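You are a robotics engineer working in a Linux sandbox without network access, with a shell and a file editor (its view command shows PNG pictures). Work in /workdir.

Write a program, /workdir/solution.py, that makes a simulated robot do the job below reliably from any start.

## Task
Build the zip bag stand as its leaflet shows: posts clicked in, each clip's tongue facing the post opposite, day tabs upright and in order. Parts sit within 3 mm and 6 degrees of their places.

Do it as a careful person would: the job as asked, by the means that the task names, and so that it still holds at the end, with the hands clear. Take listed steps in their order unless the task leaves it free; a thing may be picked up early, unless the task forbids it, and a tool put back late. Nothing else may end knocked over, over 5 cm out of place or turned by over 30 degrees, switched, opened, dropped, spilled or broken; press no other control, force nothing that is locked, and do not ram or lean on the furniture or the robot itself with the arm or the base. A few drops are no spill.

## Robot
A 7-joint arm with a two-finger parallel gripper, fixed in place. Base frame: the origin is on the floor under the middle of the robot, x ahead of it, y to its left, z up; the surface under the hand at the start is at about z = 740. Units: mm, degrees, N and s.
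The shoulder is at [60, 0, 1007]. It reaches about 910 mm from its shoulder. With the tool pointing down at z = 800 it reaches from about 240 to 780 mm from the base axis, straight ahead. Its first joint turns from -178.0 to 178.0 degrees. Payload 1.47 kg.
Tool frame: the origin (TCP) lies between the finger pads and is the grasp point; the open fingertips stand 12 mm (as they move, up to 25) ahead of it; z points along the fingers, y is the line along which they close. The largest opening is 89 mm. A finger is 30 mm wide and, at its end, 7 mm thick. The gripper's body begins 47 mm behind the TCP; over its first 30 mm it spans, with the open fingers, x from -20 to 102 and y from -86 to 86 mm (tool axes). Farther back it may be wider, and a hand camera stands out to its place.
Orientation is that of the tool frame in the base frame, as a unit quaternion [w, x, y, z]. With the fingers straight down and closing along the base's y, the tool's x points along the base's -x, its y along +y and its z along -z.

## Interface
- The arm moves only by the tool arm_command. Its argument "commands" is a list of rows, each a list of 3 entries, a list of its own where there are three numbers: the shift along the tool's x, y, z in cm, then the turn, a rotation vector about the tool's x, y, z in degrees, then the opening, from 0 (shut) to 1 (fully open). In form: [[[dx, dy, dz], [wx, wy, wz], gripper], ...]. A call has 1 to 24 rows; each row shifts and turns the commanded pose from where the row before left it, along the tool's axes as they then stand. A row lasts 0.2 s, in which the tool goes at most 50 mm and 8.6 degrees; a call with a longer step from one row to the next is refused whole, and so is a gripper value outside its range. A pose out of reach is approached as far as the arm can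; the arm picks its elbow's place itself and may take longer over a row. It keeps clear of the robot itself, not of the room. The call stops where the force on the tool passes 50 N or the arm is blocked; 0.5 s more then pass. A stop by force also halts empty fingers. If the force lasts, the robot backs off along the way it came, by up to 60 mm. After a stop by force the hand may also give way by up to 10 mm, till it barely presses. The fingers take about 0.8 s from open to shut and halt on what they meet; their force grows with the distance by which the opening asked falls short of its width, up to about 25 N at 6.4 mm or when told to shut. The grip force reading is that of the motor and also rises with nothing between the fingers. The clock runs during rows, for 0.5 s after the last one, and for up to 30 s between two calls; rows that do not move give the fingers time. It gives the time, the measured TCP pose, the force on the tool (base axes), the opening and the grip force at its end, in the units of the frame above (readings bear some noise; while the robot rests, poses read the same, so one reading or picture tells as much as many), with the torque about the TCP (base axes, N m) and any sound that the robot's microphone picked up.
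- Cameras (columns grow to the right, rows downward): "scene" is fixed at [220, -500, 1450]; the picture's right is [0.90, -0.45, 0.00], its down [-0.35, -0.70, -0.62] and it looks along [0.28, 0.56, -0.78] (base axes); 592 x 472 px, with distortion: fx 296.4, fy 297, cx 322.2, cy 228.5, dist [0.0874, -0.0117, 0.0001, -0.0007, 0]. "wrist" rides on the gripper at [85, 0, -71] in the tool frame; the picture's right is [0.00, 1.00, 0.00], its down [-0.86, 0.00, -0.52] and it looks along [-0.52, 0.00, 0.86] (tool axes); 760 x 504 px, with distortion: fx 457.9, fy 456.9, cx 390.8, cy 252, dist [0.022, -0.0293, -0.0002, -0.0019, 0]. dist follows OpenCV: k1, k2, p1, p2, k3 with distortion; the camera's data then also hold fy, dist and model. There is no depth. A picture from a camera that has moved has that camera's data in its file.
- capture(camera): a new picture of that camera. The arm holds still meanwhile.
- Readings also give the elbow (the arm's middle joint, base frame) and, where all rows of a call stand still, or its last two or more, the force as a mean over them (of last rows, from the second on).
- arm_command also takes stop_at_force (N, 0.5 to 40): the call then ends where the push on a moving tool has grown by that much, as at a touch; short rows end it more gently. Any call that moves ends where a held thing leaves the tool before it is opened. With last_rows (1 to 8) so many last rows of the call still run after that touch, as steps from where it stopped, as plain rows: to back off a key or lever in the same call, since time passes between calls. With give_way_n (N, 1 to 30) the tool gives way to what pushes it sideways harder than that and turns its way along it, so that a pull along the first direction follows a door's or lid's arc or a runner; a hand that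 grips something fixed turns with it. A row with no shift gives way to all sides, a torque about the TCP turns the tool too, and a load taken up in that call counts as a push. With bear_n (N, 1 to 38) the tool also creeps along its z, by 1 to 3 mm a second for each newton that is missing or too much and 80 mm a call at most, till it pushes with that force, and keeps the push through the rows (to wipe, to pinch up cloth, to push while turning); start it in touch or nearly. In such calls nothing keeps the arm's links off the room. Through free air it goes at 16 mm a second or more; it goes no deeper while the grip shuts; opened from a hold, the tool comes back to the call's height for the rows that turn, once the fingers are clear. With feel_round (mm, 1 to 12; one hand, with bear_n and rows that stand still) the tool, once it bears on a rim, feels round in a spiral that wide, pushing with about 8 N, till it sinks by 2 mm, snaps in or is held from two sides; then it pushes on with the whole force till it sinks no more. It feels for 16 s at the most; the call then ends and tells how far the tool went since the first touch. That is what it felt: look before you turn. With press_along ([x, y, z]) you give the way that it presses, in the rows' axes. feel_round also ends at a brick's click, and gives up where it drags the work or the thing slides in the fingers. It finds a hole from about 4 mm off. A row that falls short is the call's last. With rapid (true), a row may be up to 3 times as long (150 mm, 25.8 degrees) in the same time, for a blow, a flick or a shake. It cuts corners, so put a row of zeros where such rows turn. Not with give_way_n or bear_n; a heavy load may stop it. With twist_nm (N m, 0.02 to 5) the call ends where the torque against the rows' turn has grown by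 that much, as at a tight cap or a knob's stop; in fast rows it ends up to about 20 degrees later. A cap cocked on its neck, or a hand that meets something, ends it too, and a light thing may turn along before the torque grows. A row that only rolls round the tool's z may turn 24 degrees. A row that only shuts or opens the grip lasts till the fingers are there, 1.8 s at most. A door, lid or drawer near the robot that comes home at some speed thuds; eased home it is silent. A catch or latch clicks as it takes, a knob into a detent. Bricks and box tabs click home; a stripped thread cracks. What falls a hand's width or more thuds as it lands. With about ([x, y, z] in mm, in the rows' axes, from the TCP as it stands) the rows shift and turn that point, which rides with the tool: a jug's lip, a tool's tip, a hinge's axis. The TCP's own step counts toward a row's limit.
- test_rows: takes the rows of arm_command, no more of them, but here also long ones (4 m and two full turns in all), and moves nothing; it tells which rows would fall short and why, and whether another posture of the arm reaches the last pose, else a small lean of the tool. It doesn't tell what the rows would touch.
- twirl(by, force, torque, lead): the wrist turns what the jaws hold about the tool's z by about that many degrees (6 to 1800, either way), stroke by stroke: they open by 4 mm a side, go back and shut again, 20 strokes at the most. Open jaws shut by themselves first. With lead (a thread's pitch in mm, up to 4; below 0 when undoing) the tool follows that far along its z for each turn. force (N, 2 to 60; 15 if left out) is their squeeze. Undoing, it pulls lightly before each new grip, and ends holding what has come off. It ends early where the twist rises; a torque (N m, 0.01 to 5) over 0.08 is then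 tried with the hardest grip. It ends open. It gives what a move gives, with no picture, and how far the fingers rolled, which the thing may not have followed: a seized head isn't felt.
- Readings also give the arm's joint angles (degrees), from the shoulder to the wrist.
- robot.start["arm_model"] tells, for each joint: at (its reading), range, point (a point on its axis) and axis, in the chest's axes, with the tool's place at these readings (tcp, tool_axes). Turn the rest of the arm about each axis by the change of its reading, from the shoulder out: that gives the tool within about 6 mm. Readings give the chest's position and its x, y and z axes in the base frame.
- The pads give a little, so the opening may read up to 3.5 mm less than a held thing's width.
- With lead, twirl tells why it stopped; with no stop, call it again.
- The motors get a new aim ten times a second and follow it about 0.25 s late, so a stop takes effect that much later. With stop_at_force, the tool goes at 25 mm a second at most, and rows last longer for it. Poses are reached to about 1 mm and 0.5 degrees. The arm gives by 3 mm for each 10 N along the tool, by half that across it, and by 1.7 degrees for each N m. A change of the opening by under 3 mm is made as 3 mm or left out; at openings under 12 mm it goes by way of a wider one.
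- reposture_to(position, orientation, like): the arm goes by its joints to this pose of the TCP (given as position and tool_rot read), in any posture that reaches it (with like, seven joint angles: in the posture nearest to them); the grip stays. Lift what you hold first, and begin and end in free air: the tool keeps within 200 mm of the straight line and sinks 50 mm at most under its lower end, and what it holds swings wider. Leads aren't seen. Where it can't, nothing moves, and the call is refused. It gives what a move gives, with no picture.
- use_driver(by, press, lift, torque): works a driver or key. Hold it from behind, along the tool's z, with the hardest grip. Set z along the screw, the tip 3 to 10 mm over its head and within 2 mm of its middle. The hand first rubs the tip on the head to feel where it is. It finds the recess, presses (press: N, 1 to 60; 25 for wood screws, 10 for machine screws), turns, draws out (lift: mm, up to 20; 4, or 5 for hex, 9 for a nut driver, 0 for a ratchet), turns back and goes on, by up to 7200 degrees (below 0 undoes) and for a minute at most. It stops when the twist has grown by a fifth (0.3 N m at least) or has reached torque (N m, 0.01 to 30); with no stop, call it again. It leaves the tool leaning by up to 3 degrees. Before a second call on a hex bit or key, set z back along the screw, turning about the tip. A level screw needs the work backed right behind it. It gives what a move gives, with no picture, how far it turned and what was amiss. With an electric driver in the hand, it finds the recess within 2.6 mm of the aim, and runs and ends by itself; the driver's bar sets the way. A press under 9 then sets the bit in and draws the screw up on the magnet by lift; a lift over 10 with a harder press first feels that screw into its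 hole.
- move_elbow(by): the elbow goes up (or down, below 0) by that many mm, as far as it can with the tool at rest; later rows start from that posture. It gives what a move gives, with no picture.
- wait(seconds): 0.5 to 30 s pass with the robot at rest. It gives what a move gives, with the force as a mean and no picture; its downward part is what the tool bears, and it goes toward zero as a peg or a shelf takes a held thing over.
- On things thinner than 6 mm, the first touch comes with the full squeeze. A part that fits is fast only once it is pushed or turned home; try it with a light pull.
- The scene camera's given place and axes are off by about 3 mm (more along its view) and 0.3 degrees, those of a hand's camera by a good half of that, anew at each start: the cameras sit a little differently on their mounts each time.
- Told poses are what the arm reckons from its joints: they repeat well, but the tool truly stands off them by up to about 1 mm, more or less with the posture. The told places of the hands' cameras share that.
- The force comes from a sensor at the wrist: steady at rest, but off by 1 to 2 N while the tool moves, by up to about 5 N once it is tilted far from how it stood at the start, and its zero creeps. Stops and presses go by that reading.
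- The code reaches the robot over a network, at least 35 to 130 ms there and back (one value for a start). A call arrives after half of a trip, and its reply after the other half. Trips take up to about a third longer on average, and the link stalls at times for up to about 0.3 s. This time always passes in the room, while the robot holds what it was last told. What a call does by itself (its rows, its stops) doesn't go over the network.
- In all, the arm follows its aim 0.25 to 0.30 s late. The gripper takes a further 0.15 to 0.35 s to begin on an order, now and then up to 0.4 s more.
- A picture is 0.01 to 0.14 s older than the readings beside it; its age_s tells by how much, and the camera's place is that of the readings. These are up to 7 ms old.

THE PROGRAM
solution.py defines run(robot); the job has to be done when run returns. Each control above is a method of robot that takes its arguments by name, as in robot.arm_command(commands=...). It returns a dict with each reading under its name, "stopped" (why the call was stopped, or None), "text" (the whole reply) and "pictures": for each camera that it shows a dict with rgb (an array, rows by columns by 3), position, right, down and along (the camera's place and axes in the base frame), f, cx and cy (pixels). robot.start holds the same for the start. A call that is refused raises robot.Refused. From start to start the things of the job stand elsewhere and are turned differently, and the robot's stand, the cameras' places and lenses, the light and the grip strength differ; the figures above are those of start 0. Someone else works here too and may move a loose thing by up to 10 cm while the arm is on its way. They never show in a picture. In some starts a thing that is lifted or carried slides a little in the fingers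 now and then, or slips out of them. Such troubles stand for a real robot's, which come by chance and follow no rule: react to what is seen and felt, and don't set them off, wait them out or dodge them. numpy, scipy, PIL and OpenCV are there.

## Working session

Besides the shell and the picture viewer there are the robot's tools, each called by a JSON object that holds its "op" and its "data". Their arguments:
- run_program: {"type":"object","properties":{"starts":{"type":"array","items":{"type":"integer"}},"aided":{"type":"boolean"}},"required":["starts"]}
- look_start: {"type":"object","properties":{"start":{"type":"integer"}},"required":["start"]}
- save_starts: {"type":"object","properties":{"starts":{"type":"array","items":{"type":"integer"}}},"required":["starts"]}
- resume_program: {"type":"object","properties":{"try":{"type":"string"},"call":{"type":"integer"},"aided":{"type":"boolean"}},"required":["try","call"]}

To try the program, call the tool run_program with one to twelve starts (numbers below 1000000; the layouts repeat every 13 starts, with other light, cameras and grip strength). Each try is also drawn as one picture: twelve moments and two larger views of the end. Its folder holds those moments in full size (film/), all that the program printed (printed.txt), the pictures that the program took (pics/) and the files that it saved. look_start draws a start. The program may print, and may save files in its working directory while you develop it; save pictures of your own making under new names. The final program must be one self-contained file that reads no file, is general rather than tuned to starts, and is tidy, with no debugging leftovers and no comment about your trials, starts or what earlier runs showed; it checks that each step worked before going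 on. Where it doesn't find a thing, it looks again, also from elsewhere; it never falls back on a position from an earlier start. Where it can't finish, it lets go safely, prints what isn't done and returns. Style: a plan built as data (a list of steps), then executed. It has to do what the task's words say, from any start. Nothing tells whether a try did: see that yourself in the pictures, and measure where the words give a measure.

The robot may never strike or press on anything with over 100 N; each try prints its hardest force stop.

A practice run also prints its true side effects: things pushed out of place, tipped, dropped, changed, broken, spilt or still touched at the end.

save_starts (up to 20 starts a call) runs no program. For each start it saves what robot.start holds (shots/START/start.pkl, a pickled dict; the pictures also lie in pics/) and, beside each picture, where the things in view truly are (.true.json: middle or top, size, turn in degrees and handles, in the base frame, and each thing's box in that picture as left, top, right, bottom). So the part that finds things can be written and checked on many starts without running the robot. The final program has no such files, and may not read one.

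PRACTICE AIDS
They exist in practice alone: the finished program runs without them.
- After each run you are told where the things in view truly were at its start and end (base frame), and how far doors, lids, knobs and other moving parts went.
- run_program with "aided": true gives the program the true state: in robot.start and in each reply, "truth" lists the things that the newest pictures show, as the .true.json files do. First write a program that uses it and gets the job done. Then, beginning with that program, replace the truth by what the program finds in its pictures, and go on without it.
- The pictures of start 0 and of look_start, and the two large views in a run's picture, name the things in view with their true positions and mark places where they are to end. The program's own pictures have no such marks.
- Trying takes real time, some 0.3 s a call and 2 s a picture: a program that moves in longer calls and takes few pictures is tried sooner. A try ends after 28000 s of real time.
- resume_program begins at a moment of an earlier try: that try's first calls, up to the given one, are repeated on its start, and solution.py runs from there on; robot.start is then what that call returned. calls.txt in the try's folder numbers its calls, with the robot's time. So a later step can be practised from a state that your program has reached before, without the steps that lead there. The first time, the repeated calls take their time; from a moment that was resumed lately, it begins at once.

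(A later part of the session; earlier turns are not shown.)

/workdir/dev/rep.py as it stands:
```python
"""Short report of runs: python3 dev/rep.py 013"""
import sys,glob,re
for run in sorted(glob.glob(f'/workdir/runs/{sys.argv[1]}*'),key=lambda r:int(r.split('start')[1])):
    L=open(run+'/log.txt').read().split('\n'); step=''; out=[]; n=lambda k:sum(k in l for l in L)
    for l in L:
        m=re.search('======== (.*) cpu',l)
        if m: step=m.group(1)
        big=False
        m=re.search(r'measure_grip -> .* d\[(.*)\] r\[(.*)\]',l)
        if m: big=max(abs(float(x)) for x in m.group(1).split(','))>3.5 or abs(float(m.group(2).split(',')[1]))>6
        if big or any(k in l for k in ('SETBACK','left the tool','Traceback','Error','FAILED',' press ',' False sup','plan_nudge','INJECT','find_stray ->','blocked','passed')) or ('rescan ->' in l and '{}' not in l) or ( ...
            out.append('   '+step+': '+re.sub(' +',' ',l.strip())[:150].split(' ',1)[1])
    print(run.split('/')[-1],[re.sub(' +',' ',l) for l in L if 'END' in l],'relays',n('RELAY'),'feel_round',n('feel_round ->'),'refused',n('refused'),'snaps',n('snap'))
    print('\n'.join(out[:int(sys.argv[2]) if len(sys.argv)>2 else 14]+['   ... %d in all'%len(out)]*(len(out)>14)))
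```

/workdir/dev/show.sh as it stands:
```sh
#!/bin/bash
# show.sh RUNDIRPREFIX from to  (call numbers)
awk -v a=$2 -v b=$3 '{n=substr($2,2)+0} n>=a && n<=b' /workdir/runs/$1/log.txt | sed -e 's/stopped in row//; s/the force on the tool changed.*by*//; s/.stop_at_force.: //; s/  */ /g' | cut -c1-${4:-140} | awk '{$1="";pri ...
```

{"op": "run_program", "data": {"starts": [78,79,82,83,84,87,89], "aided": true}}

```text
start 78: the program ran to its end; ended at 2941 s after 1417 calls; force stops 0; side effects: none; picture: runs/022_start78/film.png
truly, at the start (base frame, mm): grey rail middle [718.0, -132.0, 747.0], turned -91.0 degrees; grey rail middle [769.0, -171.0, 747.0], turned -89.0 degrees; green bag clip middle [566.0, -365.0, 753.0], turned -13.0 degrees; green bag clip middle [754.0, -401.0, 753.0], turned 47.0 degrees; green bag clip middle [596.0, -498.0, 753.0], turned -105.0 degrees; green bag clip middle [640.0, -375.0, 753.0], turned 146.0 degrees; green bag clip middle [512.0, -417.0, 753.0], turned -169.0 degrees; green bag clip middle [420.0, -298.0, 753.0], turned 96.0 degrees; yellow day tab middle [735.0, 95.0, 769.0], turned -90.0 degrees; red day tab middle [773.0, 95.0, 769.0], turned -90.0 degrees; blue day tab middle [697.0, 95.0, 769.0], turned -90.0 degrees; white post middle [699.0, 188.0, 749.0], turned -174.0 degrees; white post middle [471.0, 62.0, 749.0], turned -150.0 degrees; white post middle [545.0, 62.0, 813.0], turned 87.0 degrees; white post middle [387.0, 173.0, 749.0], turned 179.0 degrees; white post middle [438.0, -158.0, 749.0], turned 30.0 degrees
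truly, at the end (base frame, mm): grey rail middle [655.0, -150.0, 821.0], turned -90.0 degrees; grey rail middle [559.0, -151.0, 821.0], turned -90.0 degrees; green bag clip middle [651.0, -34.0, 880.0], turned -90.0 degrees; green bag clip middle [563.0, -34.0, 880.0], turned 90.0 degrees; green bag clip middle [562.0, -150.0, 880.0], turned 90.0 degrees; green bag clip middle [562.0, -265.0, 880.0], turned 90.0 degrees; green bag clip middle [651.0, -265.0, 880.0], turned -90.0 degrees; green bag clip middle [650.0, -150.0, 880.0], turned -90.0 degrees; yellow day tab middle [527.0, -35.0, 781.0], turned -90.0 degrees; red day tab middle [526.0, -150.0, 781.0], turned -90.0 degrees; blue day tab middle [526.0, -265.0, 781.0], turned -90.0 degrees; white post middle [558.0, -150.0, 823.0], turned 90.0 degrees; white post middle [654.0, -150.0, 823.0], turned 90.0 degrees; white post middle [655.0, -35.0, 823.0], turned -90.0 degrees; white post middle [559.0, -35.0, 823.0], turned -90.0 degrees; white post middle [654.0, -265.0, 823.0], turned 90.0 degrees
The stand is built.

start 79: the program ran to its end; ended at 1794 s after 863 calls; force stops 0; side effects: none; picture: runs/022_start79/film.png
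truly, at the start (base frame, mm): grey rail middle [721.0, -43.0, 747.0], turned -89.0 degrees; grey rail middle [775.0, -50.0, 747.0], turned -90.0 degrees; green bag clip middle [749.0, -286.0, 753.0], turned -45.0 degrees; green bag clip middle [663.0, -353.0, 753.0], turned -98.0 degrees; green bag clip middle [449.0, -371.0, 753.0], turned -61.0 degrees; green bag clip middle [565.0, -271.0, 753.0], turned -177.0 degrees; green bag clip middle [672.0, -262.0, 753.0], turned -24.0 degrees; green bag clip middle [542.0, -343.0, 753.0], turned 154.0 degrees; yellow day tab middle [725.0, 191.0, 769.0], turned -92.0 degrees; red day tab middle [763.0, 190.0, 769.0], turned -92.0 degrees; blue day tab middle [687.0, 193.0, 769.0], turned -92.0 degrees; white post middle [470.0, 284.0, 749.0], turned -77.0 degrees; white post middle [674.0, 270.0, 749.0], turned 62.0 degrees; white post middle [829.0, 283.0, 749.0], turned 7.0 degrees; white post middle [396.0, 33.0, 749.0], turned 132.0 degrees; white post middle [357.0, 205.0, 749.0], turned -114.0 degrees
truly, at the end (base frame, mm): grey rail middle [653.0, -49.0, 821.0], turned -90.0 degrees; grey rail middle [557.0, -50.0, 821.0], turned -90.0 degrees; green bag clip middle [560.0, -50.0, 880.0], turned 90.0 degrees; green bag clip middle [561.0, -165.0, 880.0], turned 91.0 degrees; green bag clip middle [560.0, 64.0, 880.0], turned 90.0 degrees; green bag clip middle [648.0, -50.0, 880.0], turned -90.0 degrees; green bag clip middle [648.0, 65.0, 880.0], turned -90.0 degrees; green bag clip middle [649.0, -165.0, 880.0], turned -90.0 degrees; yellow day tab middle [524.0, 64.0, 781.0], turned -90.0 degrees; red day tab middle [525.0, -50.0, 781.0], turned -90.0 degrees; blue day tab middle [525.0, -165.0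, 781.0], turned -90.0 degrees; white post middle [653.0, -50.0, 823.0], turned 90.0 degrees; white post middle [557.0, -50.0, 823.0], turned -90.0 degrees; white post middle [557.0, -165.0, 823.0], turned 91.0 degrees; white post middle [653.0, -165.0, 823.0], turned 90.0 degrees; white post middle [556.0, 65.0, 823.0], turned 90.0 degrees
The stand is built.

start 82: the program ran to its end; ended at 1351 s after 668 calls; force stops 0; side effects: none; picture: runs/022_start82/film.png
truly, at the start (base frame, mm): grey rail middle [703.0, -163.0, 747.0], turned -91.0 degrees; grey rail middle [771.0, -155.0, 747.0], turned -92.0 degrees; green bag clip middle [492.0, -463.0, 753.0], turned 156.0 degrees; green bag clip middle [572.0, -459.0, 753.0], turned -143.0 degrees; green bag clip middle [655.0, -381.0, 753.0], turned -129.0 degrees; green bag clip middle [461.0, -287.0, 753.0], turned -81.0 degrees; green bag clip middle [582.0, -376.0, 753.0], turned 77.0 degrees; green bag clip middle [734.0, -398.0, 753.0], turned -156.0 degrees; yellow day tab middle [735.0, 95.0, 769.0], turned -90.0 degrees; red day tab middle [773.0, 95.0, 769.0], turned -90.0 degrees; blue day tab middle [697.0, 95.0, 769.0], turned -90.0 degrees; white post middle [817.0, 176.0, 749.0], turned -86.0 degrees; white post middle [439.0, 108.0, 749.0], turned -56.0 degrees; white post middle [740.0, 21.0, 749.0], turned -92.0 degrees; white post middle [883.0, 50.0, 749.0], turned -119.0 degrees; white post middle [605.0, 185.0, 749.0], turned 72.0 degrees
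truly, at the end (base frame, mm): grey rail middle [653.0, -149.0, 821.0], turned -90.0 degrees; grey rail middle [557.0, -149.0, 821.0], turned -90.0 degrees; green bag clip middle [561.0, -35.0, 880.0], turned 90.0 degrees; green bag clip middle [561.0, -150.0, 880.0], turned 90.0 degrees; green bag clip middle [650.0, -264.0, 880.0], turned -90.0 degrees; green bag clip middle [649.0, -34.0, 880.0], turned -90.0 degrees; green bag clip middle [649.0, -149.0, 880.0], turned -90.0 degrees; green bag clip middle [561.0, -265.0, 880.0], turned 90.0 degrees; yellow day tab middle [524.0, -35.0, 781.0], turned -90.0 degrees; red day tab middle [525.0, -150.0, 781.0], turned -89.0 degrees; blue day tab middle [525.0, -266.0, 781.0], turned -89.0 degrees; white post middle [557.0, -150.0, 823.0], turned 90.0 degrees; white post middle [653.0, -150.0, 823.0], turned 90.0 degrees; white post middle [653.0, -265.0, 823.0], turned 90.0 degrees; white post middle [557.0, -265.0, 823.0], turned 90.0 degrees; white post middle [556.0, -35.0, 823.0], turned 90.0 degrees
The stand is built.

start 83: the program ran to its end; ended at 1597 s after 652 calls; force stops 8, the hardest at 94 N; side effects: none; picture: runs/022_start83/film.png
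truly, at the start (base frame, mm): grey rail middle [721.0, -257.0, 747.0], turned -84.0 degrees; grey rail middle [775.0, -250.0, 747.0], turned -90.0 degrees; green bag clip middle [712.0, -423.0, 753.0], turned 174.0 degrees; green bag clip middle [621.0, -538.0, 753.0], turned 108.0 degrees; green bag clip middle [466.0, -289.0, 753.0], turned -143.0 degrees; green bag clip middle [771.0, -460.0, 753.0], turned -96.0 degrees; green bag clip middle [460.0, -385.0, 753.0], turned 167.0 degrees; green bag clip middle [505.0, -555.0, 753.0], turned -178.0 degrees; yellow day tab middle [735.0, 38.0, 769.0], turned -114.0 degrees; red day tab middle [770.0, 23.0, 769.0], turned -114.0 degrees; blue day tab middle [700.0, 54.0, 769.0], turned -114.0 degrees; white post middle [457.0, -205.0, 749.0], turned 30.0 degrees; white post middle [367.0, 33.0, 749.0], turned -19.0 degrees; white post middle [473.0, -30.0, 749.0], turned 44.0 degrees; white post middle [438.0, -81.0, 749.0], turned 47.0 degrees; white post middle [757.0, -64.0, 749.0], turned -110.0 degrees
truly, at the end (base frame, mm): grey rail middle [653.0, -251.0, 821.0], turned -90.0 degrees; grey rail middle [557.0, -250.0, 821.0], turned -90.0 degrees; green bag clip middle [649.0, -250.0, 880.0], turned -90.0 degrees; green bag clip middle [561.0, -250.0, 880.0], turned 90.0 degrees; green bag clip middle [649.0, -136.0, 880.0], turned -90.0 degrees; green bag clip middle [785.0, -463.0, 753.0], turned -87.0 degrees; green bag clip middle [561.0, -135.0, 880.0], turned 90.0 degrees; green bag clip middle [648.0, -365.0, 880.0], turned -90.0 degrees; yellow day tab middle [735.0, 38.0, 769.0], turned -114.0 degrees; red day tab middle [770.0, 23.0, 769.0], turned -114.0 degrees; blue day tab middle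 [700.0, 54.0, 769.0], turned -114.0 degrees; white post middle [557.0, -135.0, 823.0], turned 90.0 degrees; white post middle [556.0, -365.0, 823.0], turned 90.0 degrees; white post middle [652.0, -366.0, 823.0], turned 90.0 degrees; white post middle [653.0, -251.0, 823.0], turned 90.0 degrees; white post middle [653.0, -136.0, 823.0], turned 90.0 degrees
Not done: front right clip, MON tab, TUE tab, WED tab, the l

start 84: the program ran to its end; ended at 1415 s after 688 calls; force stops 0; side effects: none; picture: runs/022_start84/film.png
truly, at the start (base frame, mm): grey rail middle [715.0, -157.0, 747.0], turned -89.0 degrees; grey rail middle [774.0, -199.0, 747.0], turned -86.0 degrees; green bag clip middle [372.0, -373.0, 753.0], turned 8.0 degrees; green bag clip middle [600.0, -454.0, 753.0], turned 8.0 degrees; green bag clip middle [458.0, -231.0, 753.0], turned -55.0 degrees; green bag clip middle [391.0, -439.0, 753.0], turned 64.0 degrees; green bag clip middle [561.0, -380.0, 753.0], turned 81.0 degrees; green bag clip middle [459.0, -295.0, 753.0], turned -50.0 degrees; yellow day tab middle [735.0, 95.0, 769.0], turned -90.0 degrees; red day tab middle [773.0, 95.0, 769.0], turned -90.0 degrees; blue day tab middle [697.0, 95.0, 769.0], turned -90.0 degrees; white post middle [899.0, 120.0, 749.0], turned 162.0 degrees; white post middle [729.0, 187.0, 749.0], turned -129.0 degrees; white post middle [497.0, 146.0, 749.0], turned -3.0 degrees; white post middle [539.0, 212.0, 749.0], turned -115.0 degrees; white post middle [392.0, 86.0, 749.0], turned -173.0 degrees
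truly, at the end (base frame, mm): grey rail middle [653.0, -149.0, 821.0], turned -90.0 degrees; grey rail middle [558.0, -151.0, 821.0], turned -90.0 degrees; green bag clip middle [650.0, -265.0, 880.0], turned -90.0 degrees; green bag clip middle [561.0, -266.0, 880.0], turned 90.0 degrees; green bag clip middle [649.0, -35.0, 880.0], turned -89.0 degrees; green bag clip middle [561.0, -150.0, 880.0], turned 90.0 degrees; green bag clip middle [561.0, -36.0, 880.0], turned 90.0 degrees; green bag clip middle [649.0, -151.0, 880.0], turned -90.0 degrees; yellow day tab middle [525.0, -35.0, 781.0], turned -90.0 degrees; red day tab middle [526.0, -150.0, 781.0], turned -90.0 degrees; blue day tab middle [526.0, -265.0, 781.0], turned -90.0 degrees; white post middle [557.0, -265.0, 823.0], turned 90.0 degrees; white post middle [557.0, -150.0, 823.0], turned 90.0 degrees; white post middle [653.0, -265.0, 823.0], turned 90.0 degrees; white post middle [557.0, -35.0, 823.0], turned 90.0 degrees; white post middle [653.0, -150.0, 823.0], turned 90.0 degrees
The stand is built.

start 87: the program ran to its end; ended at 1290 s after 653 calls; force stops 0; side effects: none; picture: runs/022_start87/film.png
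truly, at the start (base frame, mm): grey rail middle [720.0, -150.0, 747.0], turned -90.0 degrees; grey rail middle [788.0, -123.0, 747.0], turned -90.0 degrees; green bag clip middle [426.0, -319.0, 753.0], turned -23.0 degrees; green bag clip middle [417.0, -244.0, 753.0], turned 165.0 degrees; green bag clip middle [609.0, -418.0, 753.0], turned 96.0 degrees; green bag clip middle [692.0, -473.0, 753.0], turned 113.0 degrees; green bag clip middle [774.0, -389.0, 753.0], turned 164.0 degrees; green bag clip middle [451.0, -482.0, 753.0], turned -85.0 degrees; yellow day tab middle [735.0, 95.0, 769.0], turned -90.0 degrees; red day tab middle [773.0, 95.0, 769.0], turned -90.0 degrees; blue day tab middle [697.0, 95.0, 769.0], turned -90.0 degrees; white post middle [387.0, 44.0, 749.0], turned 7.0 degrees; white post middle [424.0, 86.0, 749.0], turned -9.0 degrees; white post middle [407.0, -151.0, 749.0], turned 118.0 degrees; white post middle [654.0, 177.0, 751.0], turned -155.0 degrees; white post middle [527.0, 183.0, 750.0], turned -105.0 degrees
truly, at the end (base frame, mm): grey rail middle [654.0, -150.0, 821.0], turned -90.0 degrees; grey rail middle [558.0, -149.0, 821.0], turned -90.0 degrees; green bag clip middle [649.0, -150.0, 880.0], turned -90.0 degrees; green bag clip middle [649.0, -35.0, 880.0], turned -90.0 degrees; green bag clip middle [650.0, -264.0, 880.0], turned -90.0 degrees; green bag clip middle [561.0, -149.0, 880.0], turned 90.0 degrees; green bag clip middle [562.0, -264.0, 880.0], turned 90.0 degrees; green bag clip middle [561.0, -35.0, 880.0], turned 90.0 degrees; yellow day tab middle [525.0, -35.0, 781.0], turned -89.0 degrees; red day tab middle [526.0, -149.0, 781.0], turned -90.0 degrees; blue day tab middle [525.0,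 -265.0, 781.0], turned -89.0 degrees; white post middle [653.0, -265.0, 823.0], turned 90.0 degrees; white post middle [557.0, -35.0, 823.0], turned 90.0 degrees; white post middle [557.0, -150.0, 823.0], turned 90.0 degrees; white post middle [557.0, -265.0, 823.0], turned 90.0 degrees; white post middle [653.0, -150.0, 823.0], turned 90.0 degrees
The stand is built.

start 89: the program ran to its end; ended at 1672 s after 833 calls; force stops 0; side effects: none; picture: runs/022_start89/film.png
truly, at the start (base frame, mm): grey rail middle [713.0, -134.0, 747.0], turned -93.0 degrees; grey rail middle [780.0, -71.0, 747.0], turned -98.0 degrees; green bag clip middle [612.0, -373.0, 753.0], turned 178.0 degrees; green bag clip middle [466.0, -157.0, 753.0], turned -111.0 degrees; green bag clip middle [489.0, -334.0, 753.0], turned 133.0 degrees; green bag clip middle [462.0, -270.0, 753.0], turned -96.0 degrees; green bag clip middle [636.0, -426.0, 753.0], turned 127.0 degrees; green bag clip middle [749.0, -337.0, 753.0], turned -16.0 degrees; yellow day tab middle [701.0, 129.0, 769.0], turned -84.0 degrees; red day tab middle [738.0, 133.0, 769.0], turned -84.0 degrees; blue day tab middle [663.0, 125.0, 769.0], turned -84.0 degrees; white post middle [599.0, 205.0, 752.0], turned -92.0 degrees; white post middle [547.0, 257.0, 749.0], turned -84.0 degrees; white post middle [789.0, 150.0, 805.0], turned -148.0 degrees; white post middle [386.0, -87.0, 749.0], turned 165.0 degrees; white post middle [865.0, 220.0, 749.0], turned -157.0 degrees
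truly, at the end (base frame, mm): grey rail middle [653.0, -98.0, 821.0], turned -89.0 degrees; grey rail middle [557.0, -100.0, 821.0], turned -89.0 degrees; green bag clip middle [649.0, -215.0, 880.0], turned -89.0 degrees; green bag clip middle [647.0, 16.0, 880.0], turned -87.0 degrees; green bag clip middle [649.0, -99.0, 880.0], turned -89.0 degrees; green bag clip middle [559.0, 15.0, 880.0], turned 91.0 degrees; green bag clip middle [560.0, -100.0, 880.0], turned 91.0 degrees; green bag clip middle [562.0, -215.0, 880.0], turned 91.0 degrees; yellow day tab middle [523.0, 14.0, 781.0], turned -89.0 degrees; red day tab middle [524.0, -101.0, 781.0], turned -89.0 degrees; blue day tab middle [525.0, -215.0, 781.0], turned -89.0 degrees; white post middle [556.0, -100.0, 823.0], turned -89.0 degrees; white post middle [653.0, -214.0, 823.0], turned 91.0 degrees; white post middle [651.0, 16.0, 823.0], turned -89.0 degrees; white post middle [652.0, -99.0, 823.0], turned 91.0 degrees; white post middle [557.0, -215.0, 823.0], turned 91.0 degrees
The stand is built.
```

```bash
cd /workdir; python3 dev/rep.py 022 30
```

```text
022_start78 ['2941.3 c1417 END cpu 2071 rss 783'] relays 6 feel_round 7 refused 6 snaps 6
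   back middle post: c119 measure_grip -> pic 46 sup 0.86 d[-3.53, 0.01, 0.28] r[-0.0, 0.5, -0.1]
   front left post: c166 measure_grip -> pic 54 sup 0.76 d[-2.46, -0.02, -18.09] r[-0.0, -24.7, 0.0]
   front left post: c176 !! pick SETBACK the post is not where it was seen
   front left post: c228 find_stray -> pic 74 at [379. -54. 748.] 12 views doubted post | post [379.5 -54.4 748.8] t92 y0 truth [380.0, -54.0, 749.0] t92 y0.0 lacki
   front left post: c237 measure_grip -> pic 76 sup 0.82 d[-0.84, 0.18, 4.2] r[-0.2, -0.2, 0.1]
   front middle post: c258 measure_grip -> pic 80 sup 0.85 d[-3.71, 0.02, 2.27] r[-0.0, 0.1, 0.0]
   front middle post: c277 measure_grip -> pic 83 sup 0.77 d[-3.89, 0.0, -2.11] r[0.0, 6.4, -0.0]
   front middle post: c292 !! seat SETBACK the part did not find its seat
   front middle post: c304 !! seat SETBACK the part did not find its seat
   front middle post: c366 find_stray -> pic 104 at [379. 4. 748.] 12 views doubted post | post [379.2 4.1 748.5] t92 y-180 truth [380.0, 4.0, 749.0] t92 y0.0 lacking
   front right post: c420 measure_grip -> pic 114 sup 0.75 d[-2.36, -0.04, 3.82] r[0.0, 2.1, -0.0]
   TUE tab: c668 glide -> short [ 0.6 -0.2 -51.1] F[0.4 0.3 0.4] w31.7 {'stop_at_force': 4} STOP stopped in row 6: the held thing left the tool; th
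   TUE tab: c668 !! line_up SETBACK the TUE tab slipped out
   TUE tab: c704 find_stray -> pic 169 at [ 534. -149. 786.] 12 views suspect | TUE tab [ 531.9 -149.4 777.9] t31 y-90 truth [536.0, -150.0, 785.0] t34 y-9
   TUE tab: c704 plan_nudge None
   TUE tab: c704 plan_nudge None
   TUE tab: c714 measure_grip -> pic 171 sup 0.95 d[-6.22, -0.12, -3.34] r[0.0, 0.0, -0.0]
   WED tab: c769 sighted -> front rail False sup 0.00 d[0.0, 0.0, 0.0] r[0.0, 0.0, 0.0]
   WED tab: c769 sighted -> front left clip False sup 0.00 d[0.0, 0.0, 0.0] r[0.0, 0.0, 0.0]
   WED tab: c769 sighted -> front middle clip False sup 0.00 d[0.0, 0.0, 0.0] r[0.0, 0.0, 0.0]
   WED tab: c769 sighted -> front right clip False sup 0.00 d[0.0, 0.0, 0.0] r[0.0, 0.0, 0.0]
   WED tab: c769 sighted -> TUE tab False sup 0.73 d[-2.09, 0.13, -0.21] r[0.3, -7.6, 0.1]
   WED tab: c769 !! inspect SETBACK not in its seat: front rail, front left clip, front middle clip, front right clip, TUE tab
   WED tab: c795 find_stray -> pic 194 at [ 734. -213. 754.] 8 views doubted clip | rail [ 583.2 -147. 765. ] t180 y-90 truth [584.0, -147.0, 765.0] t0 y-9
   WED tab: c814 find_stray -> pic 203 at [ 562. -150. 880.] 12 views doubted clip | lacking ['clip']
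   WED tab: c831 find_stray -> pic 211 at [ 562. -265. 880.] 12 views doubted clip | lacking ['clip']
   WED tab: c839 find_stray -> pic 215 at [ 622. -163. 783.] 12 views suspect | clip [ 623.7 -159.6 772.4] t86 y108 truth [624.0, -160.0, 771.0] t90 y107.0
   WED tab: c878 find_stray -> pic 233 at [563. -35. 880.] 12 views doubted clip | lacking ['clip']
   WED tab: c888 find_stray -> pic 238 at [625. -83. 784.] 12 views suspect | clip [628.5 -85.6 772.4] t90 y-178 truth [629.0, -86.0, 772.0] t90 y-153.0 la
   front rail: c920 !! pick SETBACK the fingers did not close squarely on the rail
   ... 51 in all
022_start79 ['1794.0 c863 END cpu 376 rss 747'] relays 3 feel_round 7 refused 0 snaps 6
   back middle post: c127 measure_grip -> pic 47 sup 0.42 d[-2.11, -0.18, 4.85] r[0.1, 1.9, -0.1]
   back right post: c150 measure_grip -> pic 51 sup 0.80 d[-5.11, 0.26, -20.85] r[0.0, -23.0, 0.2]
   back right post: c150 !! line_up SETBACK the grip does not suit the seat
   back right post: c152 !! line_up SETBACK the grip does not suit the seat
   back right post: c162 !! lay_down SETBACK the post is not seen where it was laid
   back right post: c210 find_stray -> pic 70 at [ 348. -120. 783.] 12 views doubted post | post [ 355.3 -120.9 748.4] t92 y90 truth [355.0, -120.0, 749.0] t92 y90.
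   front left post: c275 press
   front middle post: c291 measure_grip -> pic 83 sup 0.81 d[-3.8, 0.32, -7.74] r[-0.0, -11.5, 0.1]
   front middle post: c311 measure_grip -> pic 86 sup 0.82 d[-0.09, 0.15, -6.28] r[-0.0, -2.9, 0.0]
   front right post: c322 plan_nudge (False, array([-48., -6., -0.]), array([814., 279., 749.]), array([ 0.5, 0.2, -0.9]))
   front right post: c327 !! nudge SETBACK the post had to be moved into the open
   front right post: c349 find_stray -> pic 97 at [800. 280. 749.] 9 views doubted post | post [799.6 279.8 748.8] t93 y-4 truth [799.0, 280.0, 749.0] t92 y-4.0 lack
   front right post: c357 glide -> short [-0.9 0.3 1.5] F[-0.1 1.3 -0.1] w0.0 {'stop_at_force': 10} STOP stopped in row 15: the held thing left the tool; t
   front right post: c357 !! lift SETBACK the post slipped out
   front right post: c377 find_stray -> pic 107 at [830. 243. 755.] 9 views doubted post | post [829.8 242.6 755.4] t94 y81 truth [829.0, 243.0, 754.0] t93 y83.0 lac
   front right post: c377 plan_nudge (True, array([-40., -69., 0.]), array([790., 173., 755.]), array([ 0.4, 0.2, -0.9]))
   front right post: c384 !! nudge SETBACK the post had to be moved into the open
   front right post: c404 find_stray -> pic 116 at [793. 174. 755.] 9 views doubted post | post [793.1 173.8 755.1] t93 y-109 truth [793.0, 175.0, 754.0] t93 y82.0 l
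   front right post: c432 measure_grip -> pic 121 sup 0.73 d[-0.73, 0.05, -7.15] r[0.0, 3.1, -0.0]
   front right post: c436 measure_grip -> pic 122 sup 0.77 d[-2.61, 0.46, 4.17] r[0.1, 2.4, 0.0]
   front right post: c450 press
   front left clip: c586 !! pick SETBACK the clip lies otherwise than it seemed
   front left clip: c597 !! pick SETBACK the fingers did not close squarely on the clip
   front left clip: c619 find_stray -> pic 155 at [ 753. -351. 754.] 6 views doubted clip | clip [ 753.3 -351.1 754.1] t0 y-103 truth [753.0, -350.0, 753.0] t0 y-1
   MON tab: c702 measure_grip -> pic 169 sup 0.72 d[-1.92, 0.17, 4.34] r[-0.0, -0.0, 0.0]
   WED tab: c779 sighted -> TUE tab False sup 0.00 d[0.0, 0.0, 0.0] r[0.0, 0.0, 0.0]
   WED tab: c779 !! inspect SETBACK not in its seat: TUE tab
   WED tab: c821 find_stray -> pic 201 at [527. -50. 781.] 12 views doubted TUE tab | TUE tab [527.1 -50.2 781.3] t7 y-90 truth [527.0, -50.0, 781.0] t8 y-
   ... 28 in all
022_start82 ['1350.9 c668 END cpu 204 rss 342'] relays 5 feel_round 3 refused 6 snaps 6
   front middle post: c244 measure_grip -> pic 67 sup 0.75 d[1.02, 0.08, -4.85] r[-0.0, -11.3, 0.0]
   front right post: c304 measure_grip -> pic 77 sup 0.81 d[-1.53, 0.0, 3.52] r[0.1, 0.3, -0.0]
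   WED tab: c600 sighted -> MON tab False sup 0.81 d[1.75, 0.25, 0.21] r[0.1, 7.9, 0.1]
   WED tab: c600 sighted -> TUE tab False sup 0.76 d[1.91, 0.51, -0.21] r[0.1, 7.8, 0.1]
   WED tab: c600 !! inspect SETBACK not in its seat: MON tab, TUE tab
022_start83 ['1596.8 c652 END cpu 1711 rss 747'] relays 2 feel_round 2 refused 7 snaps 6
   back right post: c159 !! pick SETBACK the fingers did not close squarely on the post
   back right post: c201 find_stray -> pic 71 at [ 419. -157. 749.] 12 views doubted post | post [ 419.6 -157.1 748.6] t92 y31 truth [420.0, -157.0, 749.0] t92 y31.
   front middle post: c258 glide -> short [ 0.2 0.8 41.8] F[-0.4 0.5 0.5] w0.0 {'stop_at_force': 10} STOP stopped in row 6: the held thing left the tool; th
   front middle post: c258 !! lift SETBACK the post slipped out
   front middle post: c299 find_stray -> pic 98 at [367. 35. 748.] 12 views doubted post | post [367.1 34.6 748.6] t92 y-20 truth [367.0, 34.0, 749.0] t92 y-20.0 lack
   back right clip: c449 !! pick SETBACK the clip lies otherwise than it seemed
   front right clip: c521 plan_nudge (True, array([-104., -60., 0.]), array([ 667., -520., 754.]), array([ 0.7, 0. , -0.7]))
   front right clip: c530 !! nudge SETBACK the clip had to be moved into the open
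   front right clip: c551 find_stray -> pic 144 at [ 776. -461. 753.] 8 views doubted clip | clip [ 776.2 -461.1 753.2] t0 y-86 truth [776.0, -461.0, 753.0] t0 y-86
   front right clip: c551 plan_nudge (True, array([ -0., 120., 0.]), array([ 776., -341., 753.]), array([ 0.4, -0.6, -0.7]))
   front right clip: c558 !! nudge SETBACK the clip had to be moved into the open
   front right clip: c579 plan_nudge (True, array([-120., -0., 0.]), array([ 657., -463., 754.]), array([ 0.7, -0. , -0.7]))
   front right clip: c586 !! nudge SETBACK the clip had to be moved into the open
   front right clip: c606 find_stray -> pic 162 at [ 785. -464. 753.] 6 views doubted clip | clip [ 784.8 -463.5 753.6] t2 y-88 truth [785.0, -463.0, 753.0] t0 y-87
   front right clip: c606 plan_nudge (True, array([-120., -0., 0.]), array([ 665., -464., 754.]), array([ 0.7, 0. , -0.7]))
   front right clip: c616 reach -> FAILED d[-12.0, -10.41, -9.1] r[1.1, -2.0, 2.6]time_s: 1278.2
   front right clip: c625 !! nudge SETBACK the clip had to be moved into the open
   front right clip: c630 reposture_to None the force on the tool passed its limit at 50 N (the readings are from after the stop); the commanded pose is now the mea
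   front right clip: c630 !! rescan SETBACK the force on the tool passed its limit at 50 N (the readings are from after the stop); the commanded pose is now the mea
   front right clip: c633 reposture_to None the force on the tool passed its limit at 79 N (the readings are from after the stop); the commanded pose is now the mea
   front right clip: c633 !! rescan SETBACK the force on the tool passed its limit at 79 N (the readings are from after the stop); the commanded pose is now the mea
   front right clip: c636 reposture_to None the arm was blocked (hand on something outside); the commanded pose is now the measured one
   front right clip: c636 !! rescan SETBACK the arm was blocked (hand on something outside); the commanded pose is now the measured one
   front right clip: c639 reposture_to None the force on the tool passed its limit at 94 N (the readings are from after the stop); the commanded pose is now the mea
   front right clip: c639 !! rescan SETBACK the force on the tool passed its limit at 94 N (the readings are from after the stop); the commanded pose is now the mea
   front right clip: c642 reposture_to None the force on the tool passed its limit at 50 N (the readings are from after the stop); the commanded pose is now the mea
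   front right clip: c642 !! rescan SETBACK the force on the tool passed its limit at 50 N (the readings are from after the stop); the commanded pose is now the mea
   front right clip: c645 reposture_to None the force on the tool passed its limit at 71 N (the readings are from after the stop); the commanded pose is now the mea
   front right clip: c645 !! rescan SETBACK the force on the tool passed its limit at 71 N (the readings are from after the stop); the commanded pose is now the mea
   front right clip: c648 reposture_to None the force on the tool passed its limit at 76 N (the readings are from after the stop); the commanded pose is now the mea
   ... 35 in all
022_start84 ['1415.2 c688 END cpu 270 rss 517'] relays 5 feel_round 6 refused 1 snaps 6
   front left post: c217 measure_grip -> pic 63 sup 0.79 d[-3.15, 0.59, -4.09] r[-0.0, 6.4, 0.0]
   front middle post: c243 measure_grip -> pic 67 sup 0.74 d[12.39, 0.18, -17.59] r[-0.0, -18.8, 0.1]
   front middle post: c255 !! pick SETBACK the post lies otherwise than it seemed
   front right post: c278 plan_nudge (True, array([-60., 104., 0.]), array([840., 224., 748.]), array([ 0.6, 0.4, -0.7]))
   front right post: c281 !! nudge SETBACK the post had to be moved into the open
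   front right post: c301 plan_nudge (True, array([-60., 104., 0.]), array([840., 224., 748.]), array([ 0.6, -0.4, -0.7]))
   front right post: c308 !! nudge SETBACK the post had to be moved into the open
   front right post: c331 find_stray -> pic 91 at [897. 132. 749.] 6 views doubted post | post [896.6 132. 749.8] t92 y-21 truth [897.0, 132.0, 749.0] t92 y159.0 lac
   front right post: c331 plan_nudge (True, array([-104., 60., 0.]), array([793., 192., 750.]), array([ 0.7, -0. , -0.7]))
   front right post: c338 !! nudge SETBACK the post had to be moved into the open
   front right post: c359 find_stray -> pic 100 at [796. 193. 748.] 9 views doubted post | post [795.9 192.5 748.2] t93 y-7 truth [796.0, 192.0, 749.0] t92 y173.0 la
   front right post: c388 measure_grip -> pic 105 sup 0.78 d[-3.56, 0.56, -3.54] r[-0.0, 6.4, 0.1]
022_start87 ['1289.6 c653 END cpu 226 rss 333'] relays 4 feel_round 7 refused 2 snaps 6
   back right post: c164 !! pick SETBACK the fingers did not close squarely on the post
   back right post: c213 find_stray -> pic 70 at [375. -80. 749.] 12 views doubted post | post [375.8 -79.6 749. ] t92 y102 truth [377.0, -79.0, 749.0] t92 y102.0 l
   front left post: c262 measure_grip -> pic 79 sup 0.80 d[-3.71, 0.25, -3.4] r[-0.0, 6.5, 0.0]
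   front right post: c330 measure_grip -> pic 90 sup 0.79 d[-3.57, -0.21, 1.09] r[-0.0, -1.2, -0.2]
   back rail: c379 measure_grip -> pic 98 sup 0.81 d[-0.44, 0.0, 4.55] r[0.0, 3.3, -0.1]
022_start89 ['1671.6 c833 END cpu 366 rss 464'] relays 4 feel_round 5 refused 1 snaps 6
   front left post: c190 !! measure_grip SETBACK the post cannot be made out in the fingers
   front left post: c196 !! measure_grip SETBACK the post cannot be made out in the fingers
   front left post: c251 find_stray -> pic 77 at [380. 59. 748.] 12 views doubted post | post [380. 58.9 748.9] t92 y-180 truth [599.0, 205.0, 752.0] t93 y-92.0 lac
   front left post: c264 measure_grip -> pic 80 sup 0.12 d[-12.73, 0.13, -10.76] r[0.0, -5.2, -0.0]
   front left post: c264 !! line_up SETBACK the part or the base has shifted
   front left post: c269 measure_grip -> pic 81 sup 0.14 d[-8.92, 0.01, 1.24] r[-0.0, -23.8, 0.0]
   front left post: c269 !! line_up SETBACK the part or the base has shifted
   front left post: c279 !! lay_down SETBACK the post is not seen where it was laid
   front left post: c329 find_stray -> pic 100 at [384. 19. 748.] 12 views doubted post | post [383.8 19.3 749. ] t92 y90 truth [653.0, 15.0, 823.0] t0 y-90.0 lacki
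   front middle post: c374 !! pick SETBACK the post is not where it was seen
   front middle post: c414 find_stray -> pic 126 at [599. 205. 750.] 12 views doubted post | post [598.7 204. 752.5] t93 y-92 truth [599.0, 205.0, 752.0] t93 y-92.0 l
   front middle post: c423 measure_grip -> pic 128 sup 0.76 d[1.12, -0.28, -4.69] r[0.1, 0.3, -0.1]
   front middle post: c456 press
   front right post: c462 plan_nudge (False, array([-62., -27., -0.]), array([836., 213., 748.]), array([ 0.6, 0.4, -0.7]))
   front right post: c465 !! nudge SETBACK the post had to be moved into the open
   front right post: c485 find_stray -> pic 142 at [844. 205. 749.] 9 views doubted post | post [844. 205.4 748.8] t92 y-109 truth [844.0, 206.0, 749.0] t92 y-109.0 
   front rail: c544 measure_grip -> pic 152 sup 0.72 d[-0.37, -0.15, 3.76] r[-0.0, 1.8, 0.0]
   WED tab: c791 sighted -> WED tab False sup 0.77 d[1.99, 0.17, -0.19] r[-0.1, 7.4, -0.0]
   WED tab: c791 !! inspect SETBACK not in its seat: WED tab
   ... 19 in all
```

```bash
cd /workdir; dev/show.sh 022_start83 515 660 190 | grep -v "refused" | head -120
```

```text
 c515 glide -> short [-0.7 0.6 0.3] F[0. 0.4 0.5] w27.2 {5}
 c516 glide -> short [ -1.6 0.6 -13.9] F[-0.4 0.7 1.6] w27.2 {12} STOP 9:
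 c517 release
 c518 grip -> 36.6: 36.0 F[-0.2 0.7 0.7]
 c519 glide -> short [-1.1 0.2 0.6] F[0. 0.4 0.5] w36.0 {8}
 c521 glide -> short [0. 0.4 0.1] F[-0.4 0.6 0.4] w36.0 {8}
 c521 sighted -> front middle clip True sup 0.82 d[0.19, -0.63, -0.7] r[0.2, 2.1, -0.3]
 c521 do ======== front right clip cpu 131 rss 738
 c521 nudge clip [ 771. -460. 754.] limit 12.9
 c521 plan_nudge (True, array([-104., -60., 0.]), array([ 667., -520., 754.]), array([ 0.7, 0. , -0.7]))
 c522 grip -> 0.0: 0.0 F[-0.2 0.3 0.5]
 c525 glide -> short [-0.4 -0.5 1.3] F[-0.6 0.3 1. ] w0.0 {3}
 c526 glide -> short [-0.7 -0.2 -7.8] F[-0.7 0.3 1.6] w0.0 {3} STOP 10:
 c530 glide -> short [-2.5 0.5 0. ] F[-0.5 0.7 0.8] w0.0 {9}
 c530 !! nudge SETBACK the clip had to be moved into the open
 c530 recover
 c532 glide -> short [-2.2 0.3 0.9] F[-0.5 0.5 0.8] w0.0 {12}
 c532 rescan [[502.0, -685.0], [832.0, -355.0]]
 c551 find_stray -> pic 144 at [ 776. -461. 753.] 8 views doubted clip | clip [ 776.2 -461.1 753.2] t0 y-86 truth [776.0, -461.0, 753.0] t0 y-86.0 lacking []
 c551 rescan -> {}
 c551 do ======== front right clip cpu 181 rss 747
 c551 nudge clip [ 776. -461. 753.] limit 14.3
 c551 plan_nudge (True, array([ -0., 120., 0.]), array([ 776., -341., 753.]), array([ 0.4, -0.6, -0.7]))
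 c553 glide -> short [0.2 0. 1.1] F[-0.2 0.6 0.6] w0.0 {3}
 c554 glide -> short [ 0.1 1.1 -8.3] F[-0.1 0.3 1.3] w0.0 {3} STOP 9:
 c558 glide -> short [-1.2 -1.3 0.3] F[-0.3 0.5 0.7] w0.0 {9}
 c558 !! nudge SETBACK the clip had to be moved into the open
 c558 recover
 c560 glide -> short [-1.1 -0.7 0.9] F[-0.2 0.5 0.4] w0.0 {12}
 c560 rescan [[611.0, -506.0], [941.0, -176.0]]
 c579 rescan -> {}
 c579 do ======== front right clip cpu 226 rss 747
 c579 nudge clip [ 777. -463. 754.] limit 15.5
 c579 plan_nudge (True, array([-120., -0., 0.]), array([ 657., -463., 754.]), array([ 0.7, -0. , -0.7]))
 c581 glide -> short [ 0. -0.4 1.4] F[-0.3 0.4 0.8] w0.0 {3}
 c582 glide -> short [-0.4 -0.2 -7.4] F[-0.2 0.7 1.4] w0.0 {3} STOP 9:
 c586 glide -> short [ 1. 0.5 -0.4] F[0. 0.7 0.8] w0.0 {9}
 c586 !! nudge SETBACK the clip had to be moved into the open
 c586 recover
 c588 glide -> short [ 1.7 -0.4 0.2] F[-0.2 0.7 0.2] w0.0 {12}
 c588 rescan [[492.0, -628.0], [822.0, -298.0]]
 c606 find_stray -> pic 162 at [ 785. -464. 753.] 6 views doubted clip | clip [ 784.8 -463.5 753.6] t2 y-88 truth [785.0, -463.0, 753.0] t0 y-87.0 lacking []
 c606 rescan -> {}
 c606 do ======== front right clip cpu 285 rss 747
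 c606 nudge clip [ 785. -464. 754.] limit 80.0
 c606 plan_nudge (True, array([-120., -0., 0.]), array([ 665., -464., 754.]), array([ 0.7, 0. , -0.7]))
 c616 reach -> FAILED d[-12.0, -10.41, -9.1] r[1.1, -2.0, 2.6]time_s: 1278.2
 c620 glide -> short [-0.1 -0.3 1.4] F[-0.4 0.7 0.9] w0.0 {3}
 c621 glide -> short [ -2.1 2.7 -12.2] F[-0.4 0.6 0.6] w0.0 {3}
 c625 glide -> short [-1.6 -0.1 0.7] F[-0.4 0.4 0.7] w0.0 {9}
 c625 !! nudge SETBACK the clip had to be moved into the open
 c625 recover
 c627 glide -> short [-1.7 -1. 0.4] F[-0.5 0.8 0.7] w0.0 {12}
 c627 rescan [[500.0, -629.0], [830.0, -299.0]]
 c630 reposture_to None the force on the tool passed its limit at 50 N (the readings are from after the stop); the commanded pose is now the measured one
 c630 !! rescan SETBACK the force on the tool passed its limit at 50 N (the readings are from after the stop); the commanded pose is now the measured one
 c630 recover
 c632 glide -> short [ 3.5 -0.7 37.1] F[-0.7 0.5 1.3] w0.0 {12} STOP 8:
 c632 rescan [[-144.0, -812.0], [186.0, -482.0]]
 c633 reposture_to None the force on the tool passed its limit at 79 N (the readings are from after the stop); the commanded pose is now the measured one
 c633 !! rescan SETBACK the force on the tool passed its limit at 79 N (the readings are from after the stop); the commanded pose is now the measured one
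 c633 recover
 c635 glide -> short [-0.5 0. 27.6] F[-0.2 1.5 1. ] w0.0 {12} STOP 3:
 c635 rescan [[-158.0, -843.0], [172.0, -513.0]]
 c636 reposture_to None the arm was blocked (hand on something outside); the commanded pose is now the measured one
 c636 !! rescan SETBACK the arm was blocked (hand on something outside); the commanded pose is now the measured one
 c636 recover
 c638 glide -> short [-19.8 6.4 28.2] F[ 0.8 2.4 -0.8] w0.0 {12}
 c638 rescan [[-232.0, -813.0], [98.0, -483.0]]
 c639 reposture_to None the force on the tool passed its limit at 94 N (the readings are from after the stop); the commanded pose is now the measured one
 c639 !! rescan SETBACK the force on the tool passed its limit at 94 N (the readings are from after the stop); the commanded pose is now the measured one
 c639 recover
 c641 glide -> short [-3.9 -0.9 13.7] F[ 0.4 4.4 -1. ] w0.0 {12} STOP 4:
 c641 rescan [[-219.0, -838.0], [111.0, -508.0]]
 c642 reposture_to None the force on the tool passed its limit at 50 N (the readings are from after the stop); the commanded pose is now the measured one
 c642 !! rescan SETBACK the force on the tool passed its limit at 50 N (the readings are from after the stop); the commanded pose is now the measured one
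 c642 recover
 c644 glide -> short [ 1.5 -0.1 9.7] F[ 0.6 7.1 -1.1] w0.0 {12} STOP 3:
 c644 rescan [[-215.0, -845.0], [115.0, -515.0]]
 c645 reposture_to None the force on the tool passed its limit at 71 N (the readings are from after the stop); the commanded pose is now the measured one
 c645 !! rescan SETBACK the force on the tool passed its limit at 71 N (the readings are from after the stop); the commanded pose is now the measured one
 c645 recover
 c647 glide -> short [0.3 0.1 9. ] F[ 0.3 5.8 -10. ] w0.0 {12}
 c647 rescan [[-216.0, -845.0], [114.0, -515.0]]
 c648 reposture_to None the force on the tool passed its limit at 76 N (the readings are from after the stop); the commanded pose is now the measured one
 c648 !! rescan SETBACK the force on the tool passed its limit at 76 N (the readings are from after the stop); the commanded pose is now the measured one
 c648 recover
 c650 glide -> short [-0. -0. 5.3] F[ 2.4 10.1 -4.4] w0.0 {12}
 c650 rescan [[-217.0, -844.0], [113.0, -514.0]]
 c651 reposture_to None the force on the tool passed its limit at 55 N (the readings are from after the stop); the commanded pose is now the measured one
 c651 !! rescan SETBACK the force on the tool passed its limit at 55 N (the readings are from after the stop); the commanded pose is now the measured one
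 c651 withdraw
 c652 reposture_to None the force on the tool passed its limit at 84 N (the readings are from after the stop); the commanded pose is now the measured one
 c652 !! withdraw SETBACK the force on the tool passed its limit at 84 N (the readings are from after the stop); the commanded pose is now the measured one
 c652 END cpu 1711 rss 747
```

View /workdir/runs/022_start83/film.png

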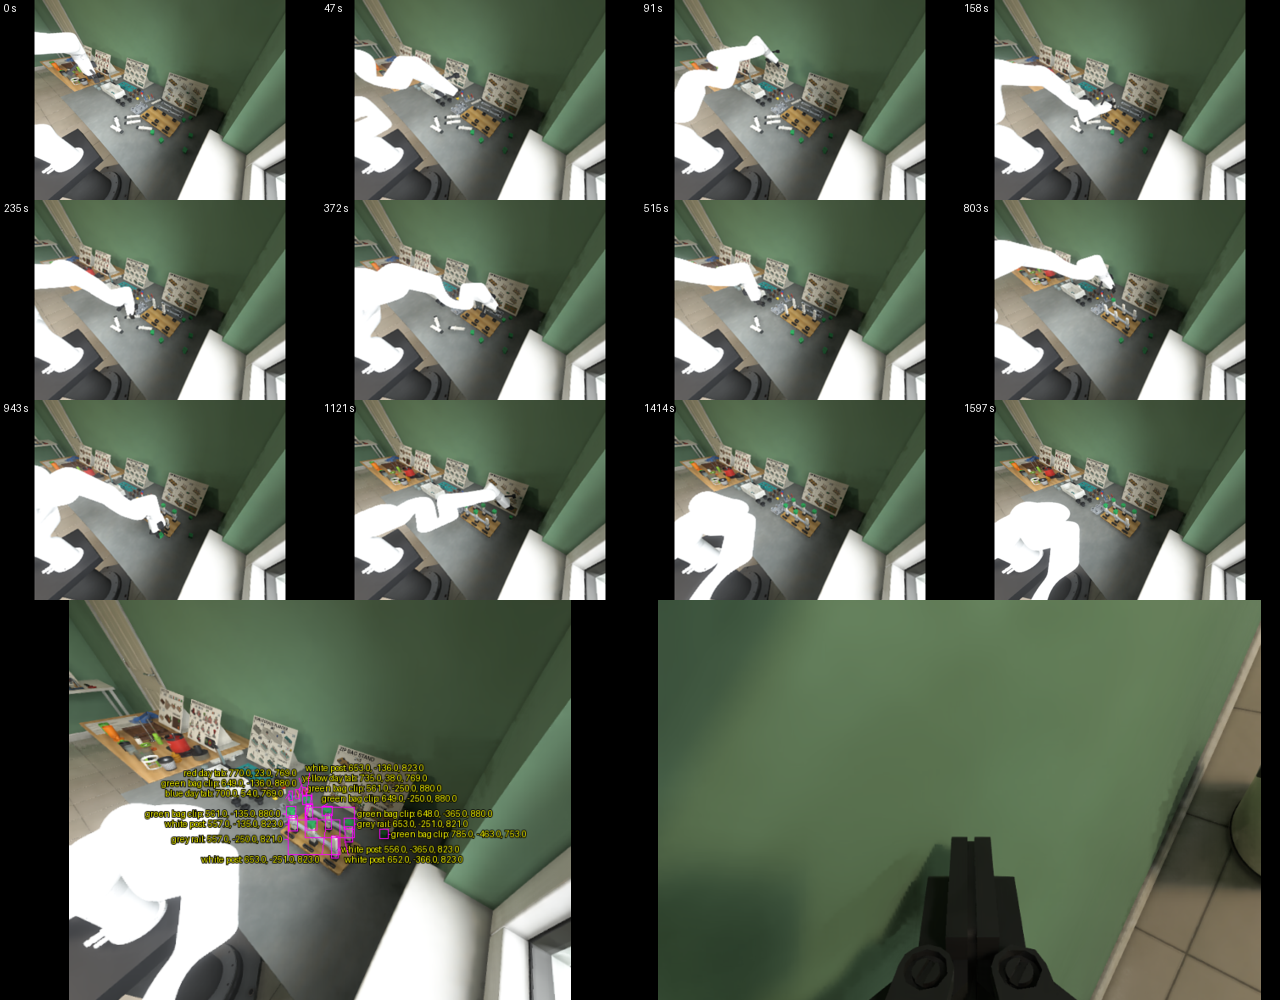

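```bash
cd /workdir; for r in 79 83 87 78; do echo == $r; grep -B9 "did not close squarely" runs/022_start$r/log.txt | grep -E "choose|grip ->|recognise" | sed 's/  */ /g' | cut -c1-150; done; echo; echo skewed picks:; grep -h -A12 "choose ->" runs/02[0-2]*/log.txt | awk '/choose ->/{c=$0; split($NF,a,"/"); s=(a[1]-a[2]>15.5)} s&&/grip -> 0.0/{gsub(/ +/," ",c); print substr(c,index(c,"->")), $6; s=0}' | head -50
```

```text
== 79
1266.9 c588 choose -> direct at [ 663. -354. 754.] cost 0.8 tilt 15/15 open 43/29
1275.2 c592 recognise -> pic 146 clip sup 0.90 d[-0.29, 0.72, -0.01] r[-0.0, -0.0, 0.1]
1285.2 c596 grip -> 0.0: 0.0 F[-0.7 0.6 -0.4]
1286.7 c597 grip -> 42.7: 42.8 F[-0.8 0.8 -0.6]
== 83
 263.8 c151 recognise -> pic 52 post sup 0.76 d[-0.27, 0.79, -0.42] r[-0.1, -0.0, -0.1]
 263.8 c151 choose -> direct at [ 457. -205. 749.] cost 6.6 tilt 17/75 open 36/22
 268.3 c152 grip -> 36.0: 36.0 F[-0.4 0.5 0.1]
 271.4 c154 recognise -> pic 53 post sup 0.65 d[-0.39, -0.34, 0.01] r[-0.0, -0.0, -0.1]
 281.0 c158 grip -> 0.0: 0.0 F[-0.4 0.4 0.4]
 282.4 c159 grip -> 36.0: 36.0 F[-0.6 0.3 0.3]
== 87
 283.6 c155 choose -> direct at [ 406. -151. 749.] cost 4.7 tilt 17/75 open 36/22
 284.9 c156 grip -> 36.0: 35.9 F[ 0.1 -0.1 -0.2]
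 290.3 c159 recognise -> pic 52 post sup 0.76 d[-0.14, -0.1, -0.04] r[0.0, -0.0, -0.1]
 300.1 c163 grip -> 0.0: 0.0 F[ 0.4 -0.1 0. ]
 301.5 c164 grip -> 36.0: 35.9 F[ 0.4 -0.2 0. ]
== 78
1764.7 c909 choose -> direct at [ 583. -147. 765.] cost 4.8 tilt 7/0 open 30/14
1772.0 c910 grip -> 29.7: 30.1 F[0.4 0.5 0.1]
1779.3 c914 recognise -> pic 247 rail sup 0.77 d[-0.03, 0.16, -0.06] r[-0.0, -0.0, 0.0]
1789.3 c919 grip -> 0.0: 0.0 F[ 0.2 0.4 -0.3]
1790.7 c920 grip -> 29.7: 30.1 F[0.4 0.8 3. ]

skewed picks:
-> direct at [842. 31. 749.] cost 7.0 tilt 32/60 open 76/22 22.1
-> RELAY at [ 696. -418. 754.] cost 15.9 tilt 70/20 open 43/27 28.8
-> direct at [ 787. -283. 748.] cost 5.1 tilt 17/15 open 30/14 14.3
-> direct at [381. 220. 748.] cost 6.8 tilt 62/30 open 60/22 22.1
-> direct at [380. 61. 748.] cost 5.7 tilt 62/30 open 46/22 22.1
-> RELAY at [900. 119. 748.] cost 8.5 tilt 42/43 open 68/22 0.0
-> direct at [330. -1. 749.] cost 5.6 tilt 62/30 open 46/22 22.0
-> direct at [381. 38. 748.] cost 6.5 tilt 62/30 open 60/22 22.0
-> RELAY at [467. -61. 754.] cost 7.3 tilt 33/60 open 44/27 29.2
-> direct at [ 583. -147. 765.] cost 4.8 tilt 7/0 open 30/14 0.0
-> RELAY at [ 624. -160. 772.] cost 12.0 tilt 18/15 open 46/29 30.4
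-> direct at [800. 280. 749.] cost 10.9 tilt 28/65 open 46/22 22.0
-> direct at [ 712. -424. 754.] cost 9.4 tilt 15/5 open 46/29 30.0
-> direct at [ 787. -123. 747.] cost 3.6 tilt 8/0 open 30/14 14.8
```

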